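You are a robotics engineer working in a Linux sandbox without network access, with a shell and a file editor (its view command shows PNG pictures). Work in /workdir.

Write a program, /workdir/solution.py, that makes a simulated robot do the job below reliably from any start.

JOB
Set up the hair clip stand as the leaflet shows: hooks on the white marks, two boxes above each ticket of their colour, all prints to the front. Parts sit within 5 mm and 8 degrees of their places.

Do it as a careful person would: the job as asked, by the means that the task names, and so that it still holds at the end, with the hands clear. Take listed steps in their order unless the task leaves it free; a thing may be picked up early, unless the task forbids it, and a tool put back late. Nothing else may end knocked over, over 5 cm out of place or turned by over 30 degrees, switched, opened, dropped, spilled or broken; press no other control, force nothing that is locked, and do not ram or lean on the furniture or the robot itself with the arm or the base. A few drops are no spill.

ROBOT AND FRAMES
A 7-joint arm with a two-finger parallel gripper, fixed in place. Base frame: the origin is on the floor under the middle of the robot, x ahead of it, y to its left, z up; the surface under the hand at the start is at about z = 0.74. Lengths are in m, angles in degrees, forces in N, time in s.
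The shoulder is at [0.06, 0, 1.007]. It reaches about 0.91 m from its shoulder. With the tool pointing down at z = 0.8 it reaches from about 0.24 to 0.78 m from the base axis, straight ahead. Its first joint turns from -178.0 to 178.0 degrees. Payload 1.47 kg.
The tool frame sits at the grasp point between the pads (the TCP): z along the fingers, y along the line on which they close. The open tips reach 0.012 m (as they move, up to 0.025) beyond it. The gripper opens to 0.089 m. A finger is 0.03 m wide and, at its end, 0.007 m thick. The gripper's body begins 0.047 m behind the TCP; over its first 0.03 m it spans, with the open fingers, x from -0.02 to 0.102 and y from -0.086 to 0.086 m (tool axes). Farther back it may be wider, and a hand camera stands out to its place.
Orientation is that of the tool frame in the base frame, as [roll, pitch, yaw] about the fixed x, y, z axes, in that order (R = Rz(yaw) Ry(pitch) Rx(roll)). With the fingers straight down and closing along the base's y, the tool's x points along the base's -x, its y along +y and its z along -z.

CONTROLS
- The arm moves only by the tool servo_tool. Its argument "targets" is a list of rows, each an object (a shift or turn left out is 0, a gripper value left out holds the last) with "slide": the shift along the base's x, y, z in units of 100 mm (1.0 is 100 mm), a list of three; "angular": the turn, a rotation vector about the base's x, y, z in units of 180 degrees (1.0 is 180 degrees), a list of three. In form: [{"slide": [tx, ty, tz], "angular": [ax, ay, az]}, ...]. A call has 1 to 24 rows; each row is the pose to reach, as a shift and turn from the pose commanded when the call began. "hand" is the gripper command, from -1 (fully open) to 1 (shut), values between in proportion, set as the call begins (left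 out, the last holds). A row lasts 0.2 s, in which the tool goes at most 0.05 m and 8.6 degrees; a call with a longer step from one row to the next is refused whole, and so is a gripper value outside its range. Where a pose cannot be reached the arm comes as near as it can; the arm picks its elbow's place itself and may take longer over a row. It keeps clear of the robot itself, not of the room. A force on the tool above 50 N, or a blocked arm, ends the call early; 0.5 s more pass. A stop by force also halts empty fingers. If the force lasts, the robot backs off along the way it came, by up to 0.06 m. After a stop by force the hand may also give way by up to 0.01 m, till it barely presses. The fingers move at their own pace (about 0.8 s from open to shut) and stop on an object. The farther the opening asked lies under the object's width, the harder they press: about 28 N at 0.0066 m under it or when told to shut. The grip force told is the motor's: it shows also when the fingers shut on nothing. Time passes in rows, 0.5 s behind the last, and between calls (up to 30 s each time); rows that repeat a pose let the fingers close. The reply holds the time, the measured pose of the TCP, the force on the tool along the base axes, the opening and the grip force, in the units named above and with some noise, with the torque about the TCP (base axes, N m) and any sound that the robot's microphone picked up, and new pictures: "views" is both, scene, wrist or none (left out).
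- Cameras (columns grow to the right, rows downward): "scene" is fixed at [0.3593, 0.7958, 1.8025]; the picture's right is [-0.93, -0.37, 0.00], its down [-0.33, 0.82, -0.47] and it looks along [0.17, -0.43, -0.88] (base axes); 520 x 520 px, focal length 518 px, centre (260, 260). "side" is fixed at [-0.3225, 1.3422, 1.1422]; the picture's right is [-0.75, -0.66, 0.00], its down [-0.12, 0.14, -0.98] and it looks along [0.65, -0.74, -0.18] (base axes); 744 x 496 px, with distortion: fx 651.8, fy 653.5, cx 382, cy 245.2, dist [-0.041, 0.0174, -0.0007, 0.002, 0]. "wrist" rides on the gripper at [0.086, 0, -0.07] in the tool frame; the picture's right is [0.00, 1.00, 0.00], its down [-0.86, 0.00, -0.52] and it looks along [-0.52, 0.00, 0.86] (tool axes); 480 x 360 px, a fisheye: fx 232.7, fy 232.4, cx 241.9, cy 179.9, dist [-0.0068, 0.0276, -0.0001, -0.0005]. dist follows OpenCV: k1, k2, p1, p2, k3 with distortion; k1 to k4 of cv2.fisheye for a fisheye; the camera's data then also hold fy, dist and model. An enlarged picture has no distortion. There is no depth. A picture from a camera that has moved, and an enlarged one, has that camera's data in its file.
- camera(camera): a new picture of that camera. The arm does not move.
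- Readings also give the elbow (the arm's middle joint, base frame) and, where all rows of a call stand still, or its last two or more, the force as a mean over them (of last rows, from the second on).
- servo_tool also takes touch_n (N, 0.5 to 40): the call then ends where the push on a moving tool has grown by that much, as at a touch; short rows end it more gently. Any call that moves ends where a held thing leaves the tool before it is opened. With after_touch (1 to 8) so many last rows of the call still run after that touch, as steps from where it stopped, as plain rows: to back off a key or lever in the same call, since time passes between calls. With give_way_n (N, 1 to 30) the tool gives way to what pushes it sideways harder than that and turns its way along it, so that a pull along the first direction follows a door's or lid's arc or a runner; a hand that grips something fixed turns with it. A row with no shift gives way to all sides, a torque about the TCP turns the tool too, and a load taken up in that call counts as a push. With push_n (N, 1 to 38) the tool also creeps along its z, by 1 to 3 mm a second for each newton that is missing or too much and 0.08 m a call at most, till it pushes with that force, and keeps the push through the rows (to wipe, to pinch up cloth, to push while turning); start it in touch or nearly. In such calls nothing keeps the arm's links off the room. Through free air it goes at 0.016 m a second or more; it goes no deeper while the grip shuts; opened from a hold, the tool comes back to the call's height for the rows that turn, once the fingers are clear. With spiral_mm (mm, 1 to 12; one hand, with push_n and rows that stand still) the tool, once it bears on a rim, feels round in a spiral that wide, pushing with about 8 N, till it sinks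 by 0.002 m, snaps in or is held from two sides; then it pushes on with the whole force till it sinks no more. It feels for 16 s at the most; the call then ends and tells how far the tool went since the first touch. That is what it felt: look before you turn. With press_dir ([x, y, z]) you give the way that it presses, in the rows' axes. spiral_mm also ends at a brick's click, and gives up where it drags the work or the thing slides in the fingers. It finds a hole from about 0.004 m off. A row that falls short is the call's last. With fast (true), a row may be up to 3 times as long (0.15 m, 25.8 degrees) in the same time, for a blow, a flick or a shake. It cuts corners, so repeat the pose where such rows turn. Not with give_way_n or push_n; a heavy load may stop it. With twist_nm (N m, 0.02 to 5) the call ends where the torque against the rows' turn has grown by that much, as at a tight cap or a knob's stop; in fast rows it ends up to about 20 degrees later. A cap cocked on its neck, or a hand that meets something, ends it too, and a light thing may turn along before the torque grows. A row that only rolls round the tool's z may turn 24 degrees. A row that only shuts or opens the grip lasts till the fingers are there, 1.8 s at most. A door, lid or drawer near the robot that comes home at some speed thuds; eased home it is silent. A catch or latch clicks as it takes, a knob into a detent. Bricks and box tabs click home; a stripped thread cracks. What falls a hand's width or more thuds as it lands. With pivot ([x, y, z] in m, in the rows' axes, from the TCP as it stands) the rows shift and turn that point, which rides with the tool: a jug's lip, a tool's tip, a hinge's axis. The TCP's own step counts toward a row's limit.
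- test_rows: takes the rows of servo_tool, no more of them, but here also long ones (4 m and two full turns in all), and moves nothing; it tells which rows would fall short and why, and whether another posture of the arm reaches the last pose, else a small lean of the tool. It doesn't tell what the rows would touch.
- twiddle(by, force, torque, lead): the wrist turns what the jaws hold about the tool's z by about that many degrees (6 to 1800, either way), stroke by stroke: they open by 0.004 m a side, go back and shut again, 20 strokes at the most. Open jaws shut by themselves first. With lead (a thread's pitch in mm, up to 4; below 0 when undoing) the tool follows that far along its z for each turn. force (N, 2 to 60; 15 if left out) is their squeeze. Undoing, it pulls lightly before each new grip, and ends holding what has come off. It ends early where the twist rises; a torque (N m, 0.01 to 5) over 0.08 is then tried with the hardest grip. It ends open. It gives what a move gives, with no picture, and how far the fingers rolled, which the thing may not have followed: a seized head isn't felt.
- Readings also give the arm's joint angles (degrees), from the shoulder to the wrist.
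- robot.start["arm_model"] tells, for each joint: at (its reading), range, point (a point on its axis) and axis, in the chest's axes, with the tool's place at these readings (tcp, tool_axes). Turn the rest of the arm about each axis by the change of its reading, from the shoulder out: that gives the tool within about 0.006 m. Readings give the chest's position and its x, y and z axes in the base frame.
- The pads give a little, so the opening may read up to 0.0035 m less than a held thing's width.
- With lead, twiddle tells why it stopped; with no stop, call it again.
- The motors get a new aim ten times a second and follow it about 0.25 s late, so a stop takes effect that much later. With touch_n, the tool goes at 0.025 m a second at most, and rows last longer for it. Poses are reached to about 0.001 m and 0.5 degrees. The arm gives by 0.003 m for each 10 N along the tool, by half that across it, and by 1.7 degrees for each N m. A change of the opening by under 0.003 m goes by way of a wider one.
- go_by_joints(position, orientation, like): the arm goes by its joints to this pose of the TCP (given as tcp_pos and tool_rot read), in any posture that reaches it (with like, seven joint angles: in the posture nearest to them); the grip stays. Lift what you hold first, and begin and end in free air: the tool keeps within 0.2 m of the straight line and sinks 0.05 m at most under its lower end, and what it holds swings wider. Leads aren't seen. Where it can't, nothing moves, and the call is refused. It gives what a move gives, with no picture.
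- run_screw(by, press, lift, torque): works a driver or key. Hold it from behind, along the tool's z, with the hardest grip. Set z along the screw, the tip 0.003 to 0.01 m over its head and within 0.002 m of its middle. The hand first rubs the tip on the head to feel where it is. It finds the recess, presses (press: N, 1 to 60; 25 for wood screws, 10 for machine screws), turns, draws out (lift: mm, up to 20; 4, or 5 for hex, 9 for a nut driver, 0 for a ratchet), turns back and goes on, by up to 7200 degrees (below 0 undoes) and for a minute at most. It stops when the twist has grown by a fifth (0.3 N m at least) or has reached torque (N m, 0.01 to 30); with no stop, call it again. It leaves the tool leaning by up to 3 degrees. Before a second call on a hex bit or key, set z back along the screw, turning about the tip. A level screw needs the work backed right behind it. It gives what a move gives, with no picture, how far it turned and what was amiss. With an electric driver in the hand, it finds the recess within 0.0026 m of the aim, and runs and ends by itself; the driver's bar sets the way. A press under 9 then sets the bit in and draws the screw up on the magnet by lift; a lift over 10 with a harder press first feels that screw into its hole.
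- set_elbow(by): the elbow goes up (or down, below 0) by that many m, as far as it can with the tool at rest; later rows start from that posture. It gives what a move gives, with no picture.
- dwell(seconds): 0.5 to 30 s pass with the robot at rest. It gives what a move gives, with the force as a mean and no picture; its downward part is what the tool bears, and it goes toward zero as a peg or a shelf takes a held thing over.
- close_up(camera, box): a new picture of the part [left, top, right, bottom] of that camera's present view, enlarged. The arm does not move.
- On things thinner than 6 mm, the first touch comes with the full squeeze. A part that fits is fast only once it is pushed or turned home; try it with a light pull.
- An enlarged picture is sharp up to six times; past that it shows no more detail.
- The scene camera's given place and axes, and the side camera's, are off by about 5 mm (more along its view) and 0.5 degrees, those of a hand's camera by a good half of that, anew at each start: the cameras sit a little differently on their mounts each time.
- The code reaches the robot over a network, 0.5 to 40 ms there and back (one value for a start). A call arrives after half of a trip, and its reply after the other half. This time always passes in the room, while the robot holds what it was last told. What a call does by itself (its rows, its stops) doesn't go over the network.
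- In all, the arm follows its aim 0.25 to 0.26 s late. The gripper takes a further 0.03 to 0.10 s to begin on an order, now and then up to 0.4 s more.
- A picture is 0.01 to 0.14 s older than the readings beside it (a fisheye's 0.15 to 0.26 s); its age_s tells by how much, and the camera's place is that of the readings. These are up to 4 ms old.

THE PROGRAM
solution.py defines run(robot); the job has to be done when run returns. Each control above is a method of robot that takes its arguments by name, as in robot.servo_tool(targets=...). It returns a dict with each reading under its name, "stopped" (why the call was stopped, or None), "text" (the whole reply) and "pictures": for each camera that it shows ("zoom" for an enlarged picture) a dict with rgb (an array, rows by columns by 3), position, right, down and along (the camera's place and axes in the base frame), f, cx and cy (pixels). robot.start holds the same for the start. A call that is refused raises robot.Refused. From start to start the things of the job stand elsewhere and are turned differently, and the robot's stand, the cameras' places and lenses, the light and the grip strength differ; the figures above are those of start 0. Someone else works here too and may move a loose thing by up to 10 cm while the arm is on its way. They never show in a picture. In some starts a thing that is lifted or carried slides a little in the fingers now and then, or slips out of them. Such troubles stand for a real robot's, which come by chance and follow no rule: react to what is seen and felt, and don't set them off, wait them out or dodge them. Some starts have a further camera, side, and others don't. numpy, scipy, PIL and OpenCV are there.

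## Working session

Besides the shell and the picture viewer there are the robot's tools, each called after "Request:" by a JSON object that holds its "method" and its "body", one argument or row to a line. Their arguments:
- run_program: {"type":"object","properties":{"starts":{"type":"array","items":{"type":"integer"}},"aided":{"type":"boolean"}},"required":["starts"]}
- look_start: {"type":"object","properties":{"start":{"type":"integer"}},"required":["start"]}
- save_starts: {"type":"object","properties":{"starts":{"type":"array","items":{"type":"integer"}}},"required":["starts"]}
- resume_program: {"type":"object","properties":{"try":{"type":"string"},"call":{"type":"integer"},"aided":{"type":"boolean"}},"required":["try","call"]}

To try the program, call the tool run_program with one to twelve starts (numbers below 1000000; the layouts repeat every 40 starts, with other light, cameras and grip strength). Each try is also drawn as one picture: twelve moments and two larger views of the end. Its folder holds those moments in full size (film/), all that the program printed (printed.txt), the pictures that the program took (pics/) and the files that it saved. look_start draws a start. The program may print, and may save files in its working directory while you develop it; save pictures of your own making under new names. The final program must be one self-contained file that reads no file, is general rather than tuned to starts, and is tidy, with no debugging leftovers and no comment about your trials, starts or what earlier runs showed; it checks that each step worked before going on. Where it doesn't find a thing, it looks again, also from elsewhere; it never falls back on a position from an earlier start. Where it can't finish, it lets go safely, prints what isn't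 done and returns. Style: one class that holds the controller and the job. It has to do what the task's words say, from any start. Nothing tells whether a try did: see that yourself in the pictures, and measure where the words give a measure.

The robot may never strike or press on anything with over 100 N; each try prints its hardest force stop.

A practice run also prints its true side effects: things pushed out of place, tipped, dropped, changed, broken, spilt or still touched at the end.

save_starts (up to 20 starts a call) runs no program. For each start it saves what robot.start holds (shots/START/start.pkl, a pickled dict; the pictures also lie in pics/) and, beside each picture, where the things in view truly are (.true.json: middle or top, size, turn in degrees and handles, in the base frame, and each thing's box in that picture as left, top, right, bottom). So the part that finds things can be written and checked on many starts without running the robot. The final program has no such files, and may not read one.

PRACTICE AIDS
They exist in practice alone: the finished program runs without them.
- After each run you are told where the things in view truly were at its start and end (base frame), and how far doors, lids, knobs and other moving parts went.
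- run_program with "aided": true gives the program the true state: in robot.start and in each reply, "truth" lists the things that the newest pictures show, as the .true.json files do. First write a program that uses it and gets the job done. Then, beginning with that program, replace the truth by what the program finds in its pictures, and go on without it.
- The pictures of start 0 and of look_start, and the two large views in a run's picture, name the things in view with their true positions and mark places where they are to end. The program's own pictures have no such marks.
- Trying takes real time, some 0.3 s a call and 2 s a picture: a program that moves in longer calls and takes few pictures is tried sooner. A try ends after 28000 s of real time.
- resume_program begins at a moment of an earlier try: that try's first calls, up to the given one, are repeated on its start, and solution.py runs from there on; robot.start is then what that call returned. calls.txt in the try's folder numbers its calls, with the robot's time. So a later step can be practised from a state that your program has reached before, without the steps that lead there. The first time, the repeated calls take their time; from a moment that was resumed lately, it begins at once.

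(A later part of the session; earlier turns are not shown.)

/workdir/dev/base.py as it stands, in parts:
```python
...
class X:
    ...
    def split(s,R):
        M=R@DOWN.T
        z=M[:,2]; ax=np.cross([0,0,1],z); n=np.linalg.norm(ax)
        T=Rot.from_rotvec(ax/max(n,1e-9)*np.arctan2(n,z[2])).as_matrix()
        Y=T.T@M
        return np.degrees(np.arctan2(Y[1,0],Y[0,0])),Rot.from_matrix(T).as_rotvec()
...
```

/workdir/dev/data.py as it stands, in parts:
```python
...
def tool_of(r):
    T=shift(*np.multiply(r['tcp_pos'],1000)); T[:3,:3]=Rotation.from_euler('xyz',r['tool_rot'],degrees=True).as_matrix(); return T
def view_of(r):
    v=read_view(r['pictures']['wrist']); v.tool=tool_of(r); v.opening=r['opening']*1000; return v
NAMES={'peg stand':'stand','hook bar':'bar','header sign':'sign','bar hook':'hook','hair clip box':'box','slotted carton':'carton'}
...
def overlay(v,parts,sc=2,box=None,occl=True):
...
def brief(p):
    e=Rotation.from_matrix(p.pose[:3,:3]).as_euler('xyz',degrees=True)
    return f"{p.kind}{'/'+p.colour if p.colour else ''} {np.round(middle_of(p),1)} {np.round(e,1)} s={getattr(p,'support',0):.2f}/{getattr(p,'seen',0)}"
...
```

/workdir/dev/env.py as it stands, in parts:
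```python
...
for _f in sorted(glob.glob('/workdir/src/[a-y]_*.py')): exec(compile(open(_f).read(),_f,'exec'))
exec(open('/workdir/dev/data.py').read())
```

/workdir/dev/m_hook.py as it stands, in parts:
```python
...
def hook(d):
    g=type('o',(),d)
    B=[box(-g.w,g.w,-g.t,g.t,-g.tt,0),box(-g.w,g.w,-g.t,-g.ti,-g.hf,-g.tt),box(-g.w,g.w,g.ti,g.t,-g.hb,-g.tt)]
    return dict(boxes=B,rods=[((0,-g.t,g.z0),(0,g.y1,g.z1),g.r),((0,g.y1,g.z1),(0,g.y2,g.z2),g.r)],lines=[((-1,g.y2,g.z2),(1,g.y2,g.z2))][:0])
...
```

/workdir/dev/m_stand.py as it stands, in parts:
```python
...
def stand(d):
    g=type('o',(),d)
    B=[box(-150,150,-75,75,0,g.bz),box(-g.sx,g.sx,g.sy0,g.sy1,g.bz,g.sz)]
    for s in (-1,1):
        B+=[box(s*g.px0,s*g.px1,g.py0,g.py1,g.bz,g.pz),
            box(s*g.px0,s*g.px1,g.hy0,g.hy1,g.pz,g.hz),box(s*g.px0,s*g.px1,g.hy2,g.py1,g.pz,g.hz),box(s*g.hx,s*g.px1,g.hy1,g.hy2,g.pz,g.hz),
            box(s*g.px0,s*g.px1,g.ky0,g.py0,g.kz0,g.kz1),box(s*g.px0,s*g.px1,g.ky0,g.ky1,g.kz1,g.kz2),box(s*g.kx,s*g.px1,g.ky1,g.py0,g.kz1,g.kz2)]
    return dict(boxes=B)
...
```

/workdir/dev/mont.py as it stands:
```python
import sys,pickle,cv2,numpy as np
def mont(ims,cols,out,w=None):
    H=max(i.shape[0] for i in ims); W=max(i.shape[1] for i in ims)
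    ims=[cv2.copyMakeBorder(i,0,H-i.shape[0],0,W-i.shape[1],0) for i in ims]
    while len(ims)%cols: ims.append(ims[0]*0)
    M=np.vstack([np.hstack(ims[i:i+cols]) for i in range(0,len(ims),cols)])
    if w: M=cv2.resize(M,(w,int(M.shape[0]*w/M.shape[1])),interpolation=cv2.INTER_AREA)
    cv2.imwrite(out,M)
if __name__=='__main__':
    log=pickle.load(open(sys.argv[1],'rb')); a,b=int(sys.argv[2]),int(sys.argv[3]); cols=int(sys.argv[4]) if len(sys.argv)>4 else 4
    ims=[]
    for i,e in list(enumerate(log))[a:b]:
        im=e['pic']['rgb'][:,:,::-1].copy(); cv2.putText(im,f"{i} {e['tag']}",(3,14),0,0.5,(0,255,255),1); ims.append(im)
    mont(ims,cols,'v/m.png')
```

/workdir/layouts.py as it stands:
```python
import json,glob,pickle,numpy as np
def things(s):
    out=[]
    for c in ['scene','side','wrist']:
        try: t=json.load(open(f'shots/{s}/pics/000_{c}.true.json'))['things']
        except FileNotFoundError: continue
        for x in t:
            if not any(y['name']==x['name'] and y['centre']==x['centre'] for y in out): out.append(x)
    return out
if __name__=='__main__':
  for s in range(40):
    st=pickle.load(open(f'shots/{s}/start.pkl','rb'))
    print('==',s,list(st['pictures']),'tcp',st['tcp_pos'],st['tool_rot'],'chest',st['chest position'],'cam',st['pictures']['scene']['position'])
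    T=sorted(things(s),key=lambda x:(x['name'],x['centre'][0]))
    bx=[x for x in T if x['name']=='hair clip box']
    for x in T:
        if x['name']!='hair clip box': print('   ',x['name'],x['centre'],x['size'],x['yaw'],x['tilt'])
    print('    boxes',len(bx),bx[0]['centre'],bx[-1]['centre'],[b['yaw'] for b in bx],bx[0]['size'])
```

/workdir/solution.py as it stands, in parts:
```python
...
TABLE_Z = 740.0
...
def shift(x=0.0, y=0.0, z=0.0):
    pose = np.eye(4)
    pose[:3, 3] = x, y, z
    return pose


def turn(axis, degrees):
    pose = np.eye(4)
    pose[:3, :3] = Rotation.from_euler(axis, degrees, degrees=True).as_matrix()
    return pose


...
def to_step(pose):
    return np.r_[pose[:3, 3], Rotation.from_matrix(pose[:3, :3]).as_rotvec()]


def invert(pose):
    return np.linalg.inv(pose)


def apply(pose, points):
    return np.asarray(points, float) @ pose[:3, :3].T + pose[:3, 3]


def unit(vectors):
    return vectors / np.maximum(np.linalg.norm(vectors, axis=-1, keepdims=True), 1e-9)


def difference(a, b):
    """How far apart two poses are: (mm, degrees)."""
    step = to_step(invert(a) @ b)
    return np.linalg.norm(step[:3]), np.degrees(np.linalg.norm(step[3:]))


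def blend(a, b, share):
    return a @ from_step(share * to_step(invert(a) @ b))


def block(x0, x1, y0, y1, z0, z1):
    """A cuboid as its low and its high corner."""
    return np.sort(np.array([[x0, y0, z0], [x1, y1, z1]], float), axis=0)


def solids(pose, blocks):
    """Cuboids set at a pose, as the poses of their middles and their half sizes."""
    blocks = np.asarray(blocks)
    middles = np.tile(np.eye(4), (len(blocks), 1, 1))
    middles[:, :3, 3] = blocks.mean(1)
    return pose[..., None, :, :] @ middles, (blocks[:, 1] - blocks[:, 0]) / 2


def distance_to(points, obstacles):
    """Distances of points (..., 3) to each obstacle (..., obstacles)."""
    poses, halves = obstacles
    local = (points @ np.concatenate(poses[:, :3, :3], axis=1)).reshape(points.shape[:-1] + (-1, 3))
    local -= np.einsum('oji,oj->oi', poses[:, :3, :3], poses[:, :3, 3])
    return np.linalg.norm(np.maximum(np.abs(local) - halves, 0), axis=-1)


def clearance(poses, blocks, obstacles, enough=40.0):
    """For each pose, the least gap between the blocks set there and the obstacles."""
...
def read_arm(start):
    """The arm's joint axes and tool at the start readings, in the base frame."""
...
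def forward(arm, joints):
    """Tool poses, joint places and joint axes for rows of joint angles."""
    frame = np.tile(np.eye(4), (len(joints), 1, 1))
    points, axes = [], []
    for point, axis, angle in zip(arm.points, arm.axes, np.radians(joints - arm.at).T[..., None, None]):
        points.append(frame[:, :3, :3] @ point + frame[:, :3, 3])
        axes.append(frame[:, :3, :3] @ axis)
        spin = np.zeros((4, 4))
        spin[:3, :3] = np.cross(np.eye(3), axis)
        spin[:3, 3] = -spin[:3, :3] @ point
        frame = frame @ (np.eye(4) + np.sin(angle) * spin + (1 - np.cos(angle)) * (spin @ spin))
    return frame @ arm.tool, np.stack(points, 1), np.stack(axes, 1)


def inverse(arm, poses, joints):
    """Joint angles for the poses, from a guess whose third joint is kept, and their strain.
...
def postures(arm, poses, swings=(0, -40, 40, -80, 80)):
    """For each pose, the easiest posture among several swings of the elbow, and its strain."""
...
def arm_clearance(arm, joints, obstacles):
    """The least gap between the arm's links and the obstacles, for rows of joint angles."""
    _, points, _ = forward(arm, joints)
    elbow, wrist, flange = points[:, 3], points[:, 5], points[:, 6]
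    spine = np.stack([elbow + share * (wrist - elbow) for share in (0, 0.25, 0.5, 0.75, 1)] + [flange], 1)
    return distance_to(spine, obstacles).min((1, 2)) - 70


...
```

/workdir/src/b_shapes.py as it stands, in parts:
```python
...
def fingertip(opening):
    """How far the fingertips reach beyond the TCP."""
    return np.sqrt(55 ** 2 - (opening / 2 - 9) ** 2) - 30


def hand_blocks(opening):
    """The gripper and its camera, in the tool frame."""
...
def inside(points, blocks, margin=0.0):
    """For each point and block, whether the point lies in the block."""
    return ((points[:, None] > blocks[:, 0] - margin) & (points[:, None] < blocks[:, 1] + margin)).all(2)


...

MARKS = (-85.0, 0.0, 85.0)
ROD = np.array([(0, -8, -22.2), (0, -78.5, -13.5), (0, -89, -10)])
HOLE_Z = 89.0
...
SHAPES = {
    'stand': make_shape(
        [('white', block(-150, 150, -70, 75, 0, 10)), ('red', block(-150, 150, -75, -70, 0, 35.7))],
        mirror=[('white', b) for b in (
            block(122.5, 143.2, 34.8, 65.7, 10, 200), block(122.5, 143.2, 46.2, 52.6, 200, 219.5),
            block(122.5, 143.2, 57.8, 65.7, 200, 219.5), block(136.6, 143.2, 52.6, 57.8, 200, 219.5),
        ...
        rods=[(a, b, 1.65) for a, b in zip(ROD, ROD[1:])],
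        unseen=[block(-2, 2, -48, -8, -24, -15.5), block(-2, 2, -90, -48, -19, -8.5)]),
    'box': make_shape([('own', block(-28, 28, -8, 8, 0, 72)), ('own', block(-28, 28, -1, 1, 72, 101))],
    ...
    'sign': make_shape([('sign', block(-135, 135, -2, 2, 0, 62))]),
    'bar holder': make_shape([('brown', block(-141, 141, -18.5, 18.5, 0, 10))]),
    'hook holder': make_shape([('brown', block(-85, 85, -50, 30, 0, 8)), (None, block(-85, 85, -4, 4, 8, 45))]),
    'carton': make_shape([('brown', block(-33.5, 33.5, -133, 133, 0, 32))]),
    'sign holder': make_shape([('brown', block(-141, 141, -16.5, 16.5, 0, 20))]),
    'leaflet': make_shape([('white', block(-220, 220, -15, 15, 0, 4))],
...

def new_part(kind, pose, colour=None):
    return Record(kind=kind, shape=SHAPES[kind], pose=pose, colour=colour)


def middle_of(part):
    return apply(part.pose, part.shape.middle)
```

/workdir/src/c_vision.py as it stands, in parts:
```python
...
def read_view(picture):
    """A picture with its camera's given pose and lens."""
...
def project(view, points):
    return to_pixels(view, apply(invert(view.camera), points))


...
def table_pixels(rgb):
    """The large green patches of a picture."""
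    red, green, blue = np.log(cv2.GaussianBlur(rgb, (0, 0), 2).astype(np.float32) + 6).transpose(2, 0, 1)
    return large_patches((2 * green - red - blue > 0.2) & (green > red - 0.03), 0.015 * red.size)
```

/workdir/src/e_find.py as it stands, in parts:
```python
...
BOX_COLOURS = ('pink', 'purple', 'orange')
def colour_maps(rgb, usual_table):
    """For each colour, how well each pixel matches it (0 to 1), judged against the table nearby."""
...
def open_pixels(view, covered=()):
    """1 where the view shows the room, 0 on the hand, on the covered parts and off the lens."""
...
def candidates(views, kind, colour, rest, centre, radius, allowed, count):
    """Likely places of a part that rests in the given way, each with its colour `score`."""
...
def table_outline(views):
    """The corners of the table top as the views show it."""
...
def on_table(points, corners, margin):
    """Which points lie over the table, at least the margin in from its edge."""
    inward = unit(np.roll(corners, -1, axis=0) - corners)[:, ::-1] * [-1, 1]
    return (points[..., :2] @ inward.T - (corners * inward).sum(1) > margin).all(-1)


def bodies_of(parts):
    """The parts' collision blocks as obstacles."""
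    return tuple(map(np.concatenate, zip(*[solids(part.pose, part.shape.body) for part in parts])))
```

```bash
cd /workdir; python3 - <<'E'
s=open('src/b_shapes.py').read()
s=s.replace("unseen=[block(-2, 2, -48, -8, -24, -15.5), block(-2, 2, -90, -48, -19, -8.5)]","unseen=[block(-2, 2, -28, -8, -24, -18), block(-2, 2, -60, -28, -21.5, -14), block(-2, 2, -90, -60, -17.5, -8.5)]")
s=s.replace("""def new_part(kind, pose, colour=None):
    return Record(kind=kind, shape=SHAPES[kind], pose=pose, colour=colour)""","""def new_part(kind, pose, colour=None):
    return Record(number=next(NUMBERS), kind=kind, shape=SHAPES[kind], pose=pose, colour=colour, mounted=False)""")
s=s.replace("MARKS = (","NUMBERS = itertools.count()\nMARKS = (")
open('src/b_shapes.py','w').write(s)
E
cat > src/f_grips.py <<'E'
# ---------------------------------------------------------------- grips and routes

DOWN = turn('y', 180)
CLOSING = {'x': turn('z', 90) @ DOWN, 'y': DOWN, 'z': turn('x', 90) @ DOWN}


def make_grips(axis, face, gap, xs, ys, zs, pitches, rolls=(0,), cost=0.0):
    """Ways to pinch the block `face` of a part along one of its axes, with a cost for each.

    `hold` is the tool's pose in the held part. `reach` is its pose before the fingers close:
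    with a roll, they stand askew and tip the part into line as they shut.
    """
    width = np.ptp(face[:, 'xyz'.index(axis)])
    tip = fingertip(width)
    pad = np.array(list(itertools.product(np.arange(-14, 15, 2.0), [0], tip - np.arange(1, 36, 2.0))))
    holds, reaches, costs = [], [], []
    for point, pitch in itertools.product(itertools.product(xs, ys, zs), pitches):
        hold = shift(*point) @ CLOSING[axis] @ turn('y', pitch) @ shift(z=5 - tip)
        touching = apply(hold, pad)[inside(apply(hold, pad), face[None])[:, 0]]
        if len(touching) < 20:
            continue
        off_middle = np.linalg.norm((touching.mean(0) - face.mean(0))[:2])
        for roll, flip in itertools.product(rolls, (np.eye(4), turn('z', 180))):
            holds.append(hold @ flip)
            reaches.append(shift(*point) @ turn('x', roll) @ shift(*np.negative(point)) @ holds[-1])
            costs.append(cost + 100 / len(touching) + off_middle / 15 + abs(pitch) / 30 + abs(roll) / 5 + bool(roll))
    return Record(width=width, opening=width + 2 * gap, holds=np.array(holds), reaches=np.array(reaches),
                  costs=np.array(costs))


PITCHES = (0, -10, 10, -20, 20, -30, 30, -40, 40, -50, 50)
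GRIPS = {
    'bar': [make_grips('y', block(-135, 135, -4, 4, -11, 11), 7, (0, -20, 20, -40, 40), [0], (-3, 0, 3, 6, 9),
                       PITCHES[:9], range(-42, 43, 7))],
    'hook': [make_grips('y', block(-13, 13, -7.8, 7.8, -27, 0), 5.5, (0, -4, 4, -8, 8), [0], (-9, -6, -3), PITCHES)],
    'box': [make_grips('x', block(-28, 28, -8, 8, 0, 72), 6, [0], (0, -4, 4), (58, 64), PITCHES)],
    'sign': [make_grips('y', block(-135, 135, -2, 2, 0, 62), 8, (0, -20, 20, -40, 40), [0], (44, 50), PITCHES)],
}
RELEASE_GAP = 4.0
BACK_OFF = 60.0
LIFTS = {'bar': 60, 'hook': 60, 'box': 110, 'sign': 45}
BAR_SEAT = shift(0, 30.3, 161)
HOOK_SEAT = shift(z=15)
SIGN_SEAT = shift(0, 55.2, 200)
ROWS = (-7.5, -30.5)


def upright(pose):
    """The pose with its tilt taken out."""
    return shift(*pose[:3, 3]) @ turn('z', np.degrees(np.arctan2(pose[1, 0], pose[0, 0])))


def route_for(step, stand):
    """The poses that a step's part passes through: waiting, lined up, on its way, and in its place."""
    if step.kind == 'bar':
        return [stand.pose @ BAR_SEAT @ shift(0, y, z) for y, z in ((-12, 65), (-2, 23), (0, 23), (0, 0))]
    if step.kind == 'sign':
        return [stand.pose @ SIGN_SEAT @ shift(z=z) for z in (48, 24, 0)]
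    if step.kind == 'hook':
        bar = apply(invert(stand.pose), step.base.part.pose[:3, 3]) if step.base.part else BAR_SEAT[:3, 3]
        return [stand.pose @ shift(bar[0] + step.x, bar[1], BAR_SEAT[2, 3] + z) @ HOOK_SEAT for z in (52, 30, 0)]
    rod = apply(invert(stand.pose) @ step.base.part.pose, ROD)[::-1]
    stops = [(rod[0, 1] - 28, 0), (rod[0, 1] - 8, 0), (rod[0, 1], 0), (rod[1, 1], 0.5), (step.y, 0), (step.y, -3.5)]
    return [stand.pose @ shift(np.interp(y, rod[:, 1], rod[:, 0]), y, np.interp(y, rod[:, 1], rod[:, 2]) - HOLE_Z + z)
            for y, z in stops]


E
cat > src/g_job.py <<'E'
# ---------------------------------------------------------------- the controller and the job

class HairClipStand:
    """Drives the arm, keeps track of the parts on the table, and does the leaflet's steps.

    A step that goes wrong raises RuntimeError, and is tried again from a new look.
    """

    def __init__(self, robot):
        self.robot, self.arm = robot, read_arm(robot.start)
        self.note(robot.start)
        self.aim = self.tool
        self.camera_on_tool = invert(self.tool) @ read_view(robot.start['pictures']['wrist']).given
        self.mount_error = np.eye(4)
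        self.table_rgb = self.table = self.stand = self.held = self.hold = None
        self.parts, self.steps = [], []

    # ------------------------------------------------------------ moving

    def note(self, reply):
        self.tool = shift(*np.multiply(reply['tcp_pos'], 1000)) @ turn('xyz', reply['tool_rot'])
        self.joints, self.opening = np.array(reply['joint angles']), reply['opening'] * 1000
        return reply

    def moved(self, reply):
        """Takes in a move's readings and makes sure that a held part is still there."""
        self.note(reply)
        if self.held:
            self.held.pose = self.tool @ invert(self.hold)
            if self.opening < 0.5 * self.held_width:
                self.aim, lost, self.held = self.tool, self.held, None
                raise RuntimeError(f'the {lost.kind} slipped out of the fingers')
        return reply['stopped']

    def jump(self, pose, joints):
        """Goes to a pose in free air by the joints, which also ends closest to it."""
        try:
            reply = self.robot.go_by_joints(
                position=list(pose[:3, 3] / 1000), like=list(joints),
                orientation=list(Rotation.from_matrix(pose[:3, :3]).as_euler('xyz', degrees=True)))
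        except self.robot.Refused as refusal:
            raise RuntimeError(f'a move was refused: {refusal}') from refusal
        self.aim = pose
        if self.moved(reply) or difference(self.tool, pose)[0] > 6:
            self.aim = self.tool
            raise RuntimeError('a move through free air was stopped')

    def slide(self, poses, touch=None, pace=15.0):
        """Follows straight lines through the poses; with touch (N), tells whether a touch ended it."""
        start, path = self.aim, [self.aim]
        for pose in poses:
            distance, angle = difference(path[-1], pose)
            count, origin = max(1, int(np.ceil(max(distance / pace, angle / 5)))), path[-1]
            path += [blend(origin, pose, k / count) for k in range(1, count + 1)]
        rows = [{'slide': list((pose[:3, 3] - start[:3, 3]) / 100),
                 'angular': list(to_step(pose @ invert(start))[3:] / np.pi)} for pose in path[1:25]]
        reply = self.robot.servo_tool(targets=rows, **({'touch_n': touch} if touch else {}))
        self.aim = path[len(rows)]
        if self.moved(reply):
            passed = [blend(a, b, share) for a, b in zip(path, path[1:]) for share in np.linspace(0, 1, 30)]
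            self.aim = min(passed, key=lambda pose: np.linalg.norm(pose[:3, 3] - self.tool[:3, 3]))
            if not touch:
                raise RuntimeError('the hand met something on its way')
            return True
        return self.slide(path[25:], touch, pace) if len(path) > 25 else False

    def line_up(self, pose):
        """Comes to a nearby pose as exactly as the arm can."""
        for _ in range(3):
            self.jump(pose, self.joints)
            distance, angle = difference(self.tool, pose)
            if distance < 0.8 and angle < 0.3:
                break

    def set_opening(self, opening):
        hand = float(np.clip(1 - opening / 44.5, -1, 1))
        self.note(self.robot.servo_tool(targets=[{}], hand=hand))

    def obstacles(self, but=None):
        """The table, the robot's own column and every part that is not in the hand."""
        x, y, z = self.arm.shoulder
        room = solids(np.eye(4), [block(-1500, 1500, -1500, 1500, TABLE_Z - 100, TABLE_Z),
                                  block(x - 80, x + 80, y - 80, y + 80, TABLE_Z, z + 70)])
        others = [solids(part.pose, part.shape.body) for part in self.parts if part not in (but, self.held)]
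        return tuple(map(np.concatenate, zip(room, *others)))

    def leeway(self, joints):
        """Tool poses for rows of joint angles, and the least gap of hand, load and arm at each."""
        poses, obstacles = forward(self.arm, joints)[0], self.obstacles()
        gaps = np.minimum(clearance(poses, hand_blocks(self.opening), obstacles),
                          arm_clearance(self.arm, joints, obstacles))
        if self.held:
            gaps = np.minimum(gaps, clearance(poses @ invert(self.hold), self.held.shape.body, obstacles))
        return poses, gaps

    def way_margin(self, stops):
        """How much more room than needed a way by the joints through these postures leaves."""
        weights = np.array([1, 1, 1, 1, 0.4, 0.4, 0.25]) / 1.2
        joints = np.concatenate([np.linspace(a, b, int(np.abs((b - a) * weights).max()) + 2)
                                 for a, b in zip(stops, stops[1:])])
        poses, gaps = self.leeway(joints)
        needed = np.full(len(gaps), 30.0)
        for end in (0, -1):
            away = np.linalg.norm(poses[:, :3, 3] - poses[end, :3, 3], axis=1)
            needed = np.minimum(needed, gaps[end] - 0.3 * abs(gaps[end]) + 0.1 * away)
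        return (gaps - needed).min()

    def raised(self, joints, height):
        """A posture with the tool lifted to a height, and drawn in as far as the reach asks."""
        pose = forward(self.arm, joints[None])[0][0]
        inward = unit((self.arm.shoulder - pose[:3, 3]) * [1, 1, 0])
        options = np.array([shift(*inward * pull + [0, 0, max(0, height - pose[2, 3])]) @ pose
                            for pull in (0, 25, 50, 100, 150, 200, 250)])
        found, strain = inverse(self.arm, options, np.tile(joints, (len(options), 1)))
        usable = np.isfinite(strain) & (np.abs(found - joints).max(1) < 90)
        return found[usable.argmax()] if usable.any() else joints

    def travel(self, pose, joints):
        """Goes to a pose by the lowest way that keeps clear of everything known."""
        ways = [[self.joints, joints]]
        for height in TABLE_Z + np.array([160, 220, 280, 340, 400, 460]):
            if self.way_margin(ways[-1]) >= 0:
                break
            up, over = self.raised(self.joints, height), self.raised(joints, height)
            for way in ([self.joints, up, joints], [self.joints, over, joints], [self.joints, up, over, joints]):
                ways.append(way)
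                if self.way_margin(way) >= 0:
                    break
        way = max(ways, key=self.way_margin)
        if self.way_margin(way) < -15:
            raise RuntimeError('there is no clear way')
        stops = []
        for a, b in zip(way, way[1:]):
            stops += list(np.linspace(a, b, int(np.ceil(np.abs(b - a)[:6].max() / 75 - 0.01)) + 1)[1:])
        for stop in stops[:-1]:
            self.jump(forward(self.arm, stop[None])[0][0], stop)
        self.jump(pose, joints)

    # ------------------------------------------------------------ looking

    def wrist_view(self, picture):
        view = read_view(picture)
        view.camera, view.tool, view.opening = view.given @ self.mount_error, self.tool, self.opening
        return view

    def look(self):
        """A picture from the hand, once the arm has come to rest."""
        reply = self.robot.servo_tool(targets=[{}], views='wrist')
        self.moved(reply)
        return self.wrist_view(reply['pictures']['wrist'])

    def zoom(self, view, points, margin=12.0):
        """An enlarged picture of the points in the view just taken."""
        pixels, size = project(view, points), np.array(view.rgb.shape[1::-1])
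        half = np.clip(np.ptp(pixels, axis=0).max() / 2 + margin, 40, 120)
        centre = np.clip((pixels.min(0) + pixels.max(0)) / 2, half, size - half)
        reply = self.robot.close_up(camera='wrist', box=[float(edge) for edge in np.r_[centre - half, centre + half]])
        return self.wrist_view(reply['pictures']['zoom'])

    def look_at(self, target, heading, tilt, distance):
        """Looks at a point from as nearly as it can the given way: heading and tilt of the line of sight."""
        options = list(itertools.product((0, -25, 25, -50, 50, 180), (0, -12, -24, 10), range(0, 360, 45), (1, 1.25)))
        sights = np.array([turn('z', heading + swing) @ turn('y', -tilt - nod) @ DOWN for swing, nod, _, _ in options])
        poses = np.array([shift(*target) @ sight @ turn('z', 90 + roll) @ shift(z=-distance * scale)
                          for sight, (_, _, roll, scale) in zip(sights, options)]) @ invert(self.camera_on_tool)
        lean = np.degrees(np.arccos(np.clip(-poses[:, 2, 2], -1, 1)))
        costs = (np.degrees(np.arccos(np.clip(sights[:, :3, 2] @ sights[0, :3, 2], -1, 1))) / 6 + lean / 25
                 + [4 * (scale - 1) for *_, scale in options])
        usable = (lean < 65) & (clearance(poses, hand_blocks(self.opening), self.obstacles()) > 25)
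        poses, costs = poses[usable], costs[usable]
        joints, strain = postures(self.arm, poses)
        costs += strain + np.abs(joints - self.joints).max(1) / 150
        costs[arm_clearance(self.arm, joints, self.obstacles()) < 20] = np.inf
        if not np.isfinite(costs).any():
            raise RuntimeError('there is no place to look from')
        self.travel(poses[costs.argmin()], joints[costs.argmin()])
        return self.look()

    def heading_of(self, point):
        return np.degrees(np.arctan2(*(point - self.arm.shoulder)[1::-1]))

    def read_colours(self, views, covered=()):
        for view in views:
            if not hasattr(view, 'colours'):
                view.colours = colour_maps(view.rgb, self.table_rgb)
            view.open = open_pixels(view, covered)

    def others(self, part):
        return [other for other in self.parts if other is not part]

    def of_kind(self, *kinds):
        return [part for part in self.parts if part.kind in kinds]

    # ------------------------------------------------------------ finding the parts

    def find(self, views, kind, colour=None, wanted=1, centre=None, radius=None):
        """The best few places of a kind of part that are not taken by a known one."""
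        if centre is None:
            centre, radius = (self.table.min(0) + self.table.max(0)) / 2, np.ptp(self.table, axis=0).max() / 2
        taken = [part for part in self.parts if HOLDERS.get(kind) != part.kind and HOLDERS.get(part.kind) != kind]

        def allowed(places):
            free = on_table(places, self.table, -40 if kind == 'leaflet' else -10)
            return free & (distance_to(places + [0, 0, 5], bodies_of(taken)).min(-1) > 4) if taken else free

        found = [part for rest in RESTS.get(kind, [np.eye(4)])
                 for part in candidates(views, kind, colour, rest, centre, radius, allowed, 2 + 2 * wanted)]
        for part in found:
            fit_edges([part], views, SLACKS.get(kind, STANDING), self.of_kind('stand', 'hook holder'))
        best = []
        for part in sorted(found, key=lambda part: -part.score - part.support):
            if part.score + part.support > 0.9 and all(apart(part, other) for other in best):
                best.append(part)
        return best[:wanted]

    def sweep(self):
        """Pictures of the whole table from an arc high above it."""
        scene = read_view(self.robot.start['pictures']['scene'])
        green = table_pixels(scene.rgb)
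        self.table_rgb = np.median(scene.rgb[green], axis=0)
        rays = np.c_[(np.argwhere(green)[::20, ::-1] - scene.centre) / scene.focal, np.ones(green.sum())[::20]]
        rays = rays @ scene.camera[:3, :3].T
        points = scene.camera[:3, 3] + rays * (TABLE_Z - scene.camera[2, 3]) / rays[:, 2:]
        right, left = np.percentile([self.heading_of(point) for point in points], [2, 98])
        views = []
        for heading in np.linspace(left - 10, right + 10, 5):
            pose = (shift(*self.arm.shoulder[:2]) @ turn('z', heading) @ shift(440, 0, TABLE_Z + 400)
                    @ turn('y', -35) @ turn('z', 180) @ DOWN)
            self.travel(pose, postures(self.arm, [pose])[0][0])
            views.append(self.look())
        self.table_rgb = np.median(np.concatenate([view.rgb[table_pixels(view.rgb)] for view in views]), axis=0)
        return views

    def survey(self):
        """Finds the things on the table, measures the stand and reads its tickets."""
        views = self.sweep()
        self.read_colours(views)
        self.table = table_outline(views)
        for kind in ('stand', 'leaflet'):
            self.parts += self.find(views, kind)
            self.read_colours(views, self.parts)
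        self.stand, = self.of_kind('stand')
        for leaflet in self.of_kind('leaflet'):
            if leaflet.pose[:3, 1] @ (leaflet.pose[:3, 3] - self.arm.shoulder) < 0:
                leaflet.pose = leaflet.pose @ turn('z', 180)
        tickets = self.study_stand(views)
        for kind in ('carton', 'hook holder', 'sign'):
            self.parts += self.find(views, kind)
        for sign in self.of_kind('sign'):
            self.parts += self.find(views, 'sign holder', centre=middle_of(sign), radius=130)
            self.turn_to_print(sign, views)
        for kind in ('bar holder', 'bar'):
            self.parts += self.find(views, kind)
        for colour in BOX_COLOURS:
            self.parts += self.find(views, 'box', colour, wanted=2)
        for holder in self.of_kind('hook holder'):
            close = self.look_around(middle_of(holder), 230)
            self.read_colours(close, self.of_kind('stand'))
            self.parts.remove(holder)
            self.parts += self.find(close, 'hook holder', centre=middle_of(holder), radius=30) or [holder]
            self.parts += self.find(close, 'hook', wanted=3, centre=middle_of(holder), radius=170)
        return tickets

    def look_around(self, target, distance):
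        """Pictures of a place from three sides."""
        return [self.look_at(target, self.heading_of(target) + swing, 22, distance) for swing in (70, 180, -70)]

    def study_stand(self, far_views):
        """Measures the stand, and with it the hand camera's true place; returns the tickets' colours."""
        target, views = apply(self.stand.pose, [0, 0, 70]), []
        front = np.degrees(np.arctan2(self.stand.pose[1, 1], self.stand.pose[0, 1]))
        for swing in sorted((0, 90, 180, 270), key=lambda swing: (self.heading_of(target) - front - swing) % 360):
            views.append(self.look_at(target, front + swing, 30, 330))
        self.mount_error = fit_edges([self.stand], views + far_views, [10, 10, 1, 0.05, 0.05, 5],
                                     mount_slack=[3, 3, 4, 0.4, 0.4, 0.4], reaches=(8, 6, 4, 3, 2, 1.5, 1, 1, 1))
        view = self.look_at(apply(self.stand.pose, [0, -72, 25]), front, 35, 230)
        return dict(zip(MARKS, BOX_COLOURS))

    def turn_to_print(self, part, views):
        pass

    # ------------------------------------------------------------ planning a grasp

    def chain(self, poses):
        """Postures for rows of poses that follow each other closely, and each row's worst strain."""
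        joints, strain = postures(self.arm, poses[:, 0])
        every, obstacles = [joints], self.obstacles()
        for column in range(1, poses.shape[1]):
            following, more = inverse(self.arm, poses[:, column], joints)
            strain = np.where(np.abs(following - joints).max(1) < 60, np.maximum(strain, more), np.inf)
            every.append(following)
        strain[arm_clearance(self.arm, joints, obstacles) < 5] = np.inf
        return np.stack(every, 1), strain

    def plan(self, part, route):
        """The best grip with which the part can be both picked up and taken along the route."""
        best = None
        around, besides = self.obstacles(), self.obstacles(but=part)
        for grips in GRIPS[part.kind]:
            picks = part.pose @ grips.reaches
            wrists = np.linalg.norm(picks[:, :3, 3] - 150 * picks[:, :3, 2] - self.arm.shoulder, axis=1)
            order = [i for i in np.argsort(grips.costs) if picks[i, 2, 2] < -0.5 and wrists[i] < 745]
            for first in range(0, len(order), 120):
                batch = np.array(order[first:first + 120])
                if best and best.cost < grips.costs[batch[0]]:
                    break
                gaps = np.min([clearance(picks[batch] @ shift(z=-back), hand_blocks(grips.opening), around, 8)
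                               for back in (0, 12, 30, BACK_OFF)]
                              + [clearance(pose @ grips.holds[batch], hand_blocks(grips.width + 2 * RELEASE_GAP), besides, 8)
                                 for pose in route], axis=0)
                batch, gaps = batch[gaps > 1.2], gaps[gaps > 1.2]
                if not len(batch):
                    continue
                pick, hold = picks[batch], grips.holds[batch]
                at_pick, strain = self.chain(np.stack(
                    [pick, pick @ shift(z=-BACK_OFF), shift(z=LIFTS[part.kind]) @ pick], 1))
                at_place, more = self.chain(np.stack(
                    [route[0] @ hold, route[-1] @ hold, route[-1] @ hold @ shift(z=-BACK_OFF)], 1))
                costs = grips.costs[batch] + strain + more + 1.5 * np.maximum(0, 6 / gaps - 1)
                i = costs.argmin()
                if costs[i] < (best.cost if best else np.inf):
                    best = Record(cost=costs[i], gap=gaps[i], grips=grips, hold=hold[i], reach=grips.reaches[batch[i]],
                                  hover_joints=at_pick[i, 1], place_joints=at_place[i, 0])
        return best

    # ------------------------------------------------------------ picking and placing

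    def measure(self, part, slack):
        """Looks at a part from where the hand is, and tells whether it is about where it was."""
        view, before = self.look(), part.pose
        views = [view, self.zoom(view, apply(part.pose, part.shape.points))]
        fit_edges([part], views, slack, self.others(part))
        if part.support < 0.5:
            part.pose = before
        return part.support >= 0.5

    def pick(self, part, step):
        for _ in range(4):
            plan = self.plan(part, route_for(step, self.stand))
            if not plan:
                raise RuntimeError(f'there is no way to grip the {part.kind}')
            before = part.pose
            self.travel(part.pose @ plan.reach @ shift(z=-BACK_OFF), plan.hover_joints)
            if not self.measure(part, SLACKS.get(part.kind, STANDING)):
                raise RuntimeError(f'the {part.kind} is not where it was')
            if difference(before, part.pose)[0] < 5:
                break
        grasp = part.pose @ plan.reach
        self.set_opening(plan.grips.opening)
        self.line_up(grasp @ shift(z=-25))
        if self.slide([grasp], touch=5) and difference(self.tool, grasp)[0] > 2:
            raise RuntimeError(f'the fingers met something beside the {part.kind}')
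        self.set_opening(0)
        if not -4.5 < self.opening - plan.grips.width < 3:
            raise RuntimeError(f'the fingers did not close on the {part.kind}')
        self.held, self.held_width, self.hold = part, plan.grips.width, plan.hold
        self.slide([shift(z=LIFTS[part.kind]) @ self.aim], pace=12)
        return plan

    def place(self, part, step, plan):
        self.travel(route_for(step, self.stand)[0] @ self.hold, plan.place_joints)
        view = self.look()
        views = [view, self.zoom(view, apply(part.pose, part.shape.points))]
        fit_edges([part], views, [5, 0.2, 5, 0.2, 5, 0.2], self.others(part), axes=self.tool[:3, :3])
        self.hold = invert(part.pose) @ self.tool
        fit_edges([self.stand], views, [3, 3, 0.1, 0.02, 0.02, 2], self.others(self.stand))
        route = [pose @ self.hold for pose in route_for(step, self.stand)]
        self.line_up(route[1])
        self.slide(route[2:-1] + [shift(z=-1.5) @ route[-1]], touch=8, pace=5)
        if difference(self.tool, route[-1])[0] > 4:
            raise RuntimeError(f'the {part.kind} did not go in')
        self.held = None
        self.set_opening(plan.grips.width + 2 * RELEASE_GAP)
        self.slide([self.aim @ shift(z=-BACK_OFF)], pace=12)
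        self.set_opening(89)
        self.measure(part, [3, 3, 2, 3, 3, 3])
        part.mounted, step.part = True, part

    def list_steps(self, tickets):
        """The leaflet's steps, in their order."""
        bar = Record(kind='bar', colour=None, part=None)
        hooks = [Record(kind='hook', colour=None, part=None, base=bar, x=x) for x in (MARKS[0], MARKS[2], MARKS[1])]
        boxes = [Record(kind='box', colour=tickets[hook.x], part=None, base=hook, y=y) for y in ROWS for hook in hooks]
        return [bar, *hooks, *boxes, Record(kind='sign', colour=None, part=None)]

    def run(self):
        self.steps = self.list_steps(self.survey())
        for step in self.steps:
            part = max((part for part in self.of_kind(step.kind) if part.colour == step.colour and not part.mounted),
                       key=lambda part: middle_of(part)[2])
            self.place(part, step, self.pick(part, step))


E
cat >> src/e_find.py <<'E'
HOLDERS = {'bar': 'bar holder', 'hook': 'hook holder', 'box': 'carton', 'sign': 'sign holder'}
RESTS = {'bar': [shift(z=13)], 'box': [shift(z=4)], 'sign': [shift(z=4)],
         'hook': [shift(z=49), shift(z=38) @ turn('x', 17), shift(z=29) @ turn('x', -5)]}
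STANDING = [5, 5, 1.5, 0.2, 0.2, 3]
SLACKS = {'hook': [4, 4, 4, 8, 3, 4]}


def apart(a, b):
    return np.linalg.norm(middle_of(a) - middle_of(b)) > 22


E
cat > dev/overlay.py <<'E'
# ================= development overlay
import pickle, time, os, traceback
exec(open('/workdir/dev/data.py').read())
LOG=[]; os.makedirs('ov',exist_ok=True)
_fit=fit_edges
def say(*a): print(f'[{Dev.now:.0f}]',*a,flush=True)
def fit_edges(parts,views,slack,others=(),**kw):
    before=[p.pose for p in parts]; m=_fit(parts,views,slack,others,**kw)
    if not Dev.quiet:
        for p,b in zip(parts,before):
            d=to_step(invert(b)@p.pose); say('  fit',brief(p),'d',np.round(d[:3],1),np.round(np.degrees(d[3:]),1),'v',[v.n for v in views])
        LOG.append(('fit',[v.n for v in views],[(p.kind,p.pose,p.colour) for p in parts],[(p.kind,p.pose,p.colour) for p in others],[v.camera for v in views]))
    return m
class Dev(HairClipStand):
    now=0; quiet=False; views=[]
    def note(s,r):
        Dev.now=r['time_s']; s.force=r['contact_force']
        if r['stopped']: say('  stopped:',r['stopped'][:110],r['contact_force'])
        for l in r['text'].split('\n'):
            if 'sound' in l or 'heard' in l: say('  ',l)
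        return super().note(r)
    def wrist_view(s,pic):
        v=super().wrist_view(pic); v.n=len(Dev.views); Dev.views.append(Record(**vars(v))); return v
    def find(s,views,kind,*a,**k):
        Dev.quiet=True
        try: out=super().find(views,kind,*a,**k)
        finally: Dev.quiet=False
        for p in out: say('found',brief(p),f'c={p.score:.2f}')
        if not out: say('found no',kind)
        LOG.append(('find',[v.n for v in views],[(p.kind,p.pose,p.colour) for p in out],[],[v.camera for v in views]))
        return out
    def jump(s,pose,q):
        q0=s.joints; super().jump(pose,q); e=to_step(invert(pose)@s.tool)
        if np.abs(s.joints-q).max()>12 or np.linalg.norm(e[:3])>1.2: say('  jump',np.round(q),'got',np.round(s.joints),'err',np.round(e[:3],1),np.round(np.degrees(e[3:]),2))
    def slide(s,poses,touch=None,**k):
        r=super().slide(poses,touch,**k)
        if touch:
            F=s.stand.pose[:3,:3].T; say('  slide touch' if r else '  slide free','end-goal',np.round(F@(s.tool[:3,3]-poses[-1][:3,3]),1),'F',np.round(F@s.force,1))
        return r
    def set_opening(s,o):
        super().set_opening(o)
        if o==0: say('  grip',s.opening,'F',s.force)
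    def plan(s,part,*a,**k):
        t=time.time(); p=super().plan(part,*a,**k)
        if p: say('plan',part.kind,part.colour or '',f'cost {p.cost:.1f} gap {p.gap:.1f}',np.round(p.reach[:3,3]),np.round(p.reach[:3,2],2),np.round(p.hover_joints),np.round(p.place_joints),f'{time.time()-t:.1f}s')
        else: say('no plan',brief(part))
        return p
def run(robot):
    t=time.time(); job=Dev(robot)
    try: job.run()
    except Exception: print(traceback.format_exc()[-900:])
    try:
        r=robot.camera(camera='scene'); T=r.get('truth')
    except Exception: pass
    say('mount',np.round(to_step(job.mount_error)*[1,1,1,1e3,1e3,1e3],1),f'real {time.time()-t:.0f}s')
    for v in Dev.views: v.rgb=cv2.imencode('.jpg',v.rgb,[cv2.IMWRITE_JPEG_QUALITY,97,cv2.IMWRITE_JPEG_SAMPLING_FACTOR,cv2.IMWRITE_JPEG_SAMPLING_FACTOR_444])[1]
    pickle.dump(dict(views=Dev.views,log=LOG,table=job.table,table_rgb=job.table_rgb,mount=job.mount_error,parts=[(p.kind,p.pose,p.colour) for p in job.parts]),open('log.pkl','wb'))
E
cat > build.sh <<'E'
#!/bin/bash
cd /workdir
if [ "$1" = final ]; then cat src/[a-y]_*.py src/z_run.py > solution.py
else cat src/[a-y]_*.py dev/overlay.py $1 > solution.py
 sed -i "s/^def say(\*a): .*/OUT=open('trace.txt','w')\ndef say(*a): print(f'[{Dev.now:.0f}]',*a,file=OUT,flush=True)/" solution.py
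fi
python3 -c "import time;t=time.time();exec(open('solution.py').read());print('load',round(time.time()-t,1))"; rm -rf ov trace.txt
E
chmod +x build.sh; sed -i "s/; os.makedirs('ov',exist_ok=True)//" dev/overlay.py; ./build.sh; df -h /workdir | tail -1
```

```text
load 0.6
/dev/vda        252G  1.9G   80G   3% /
```

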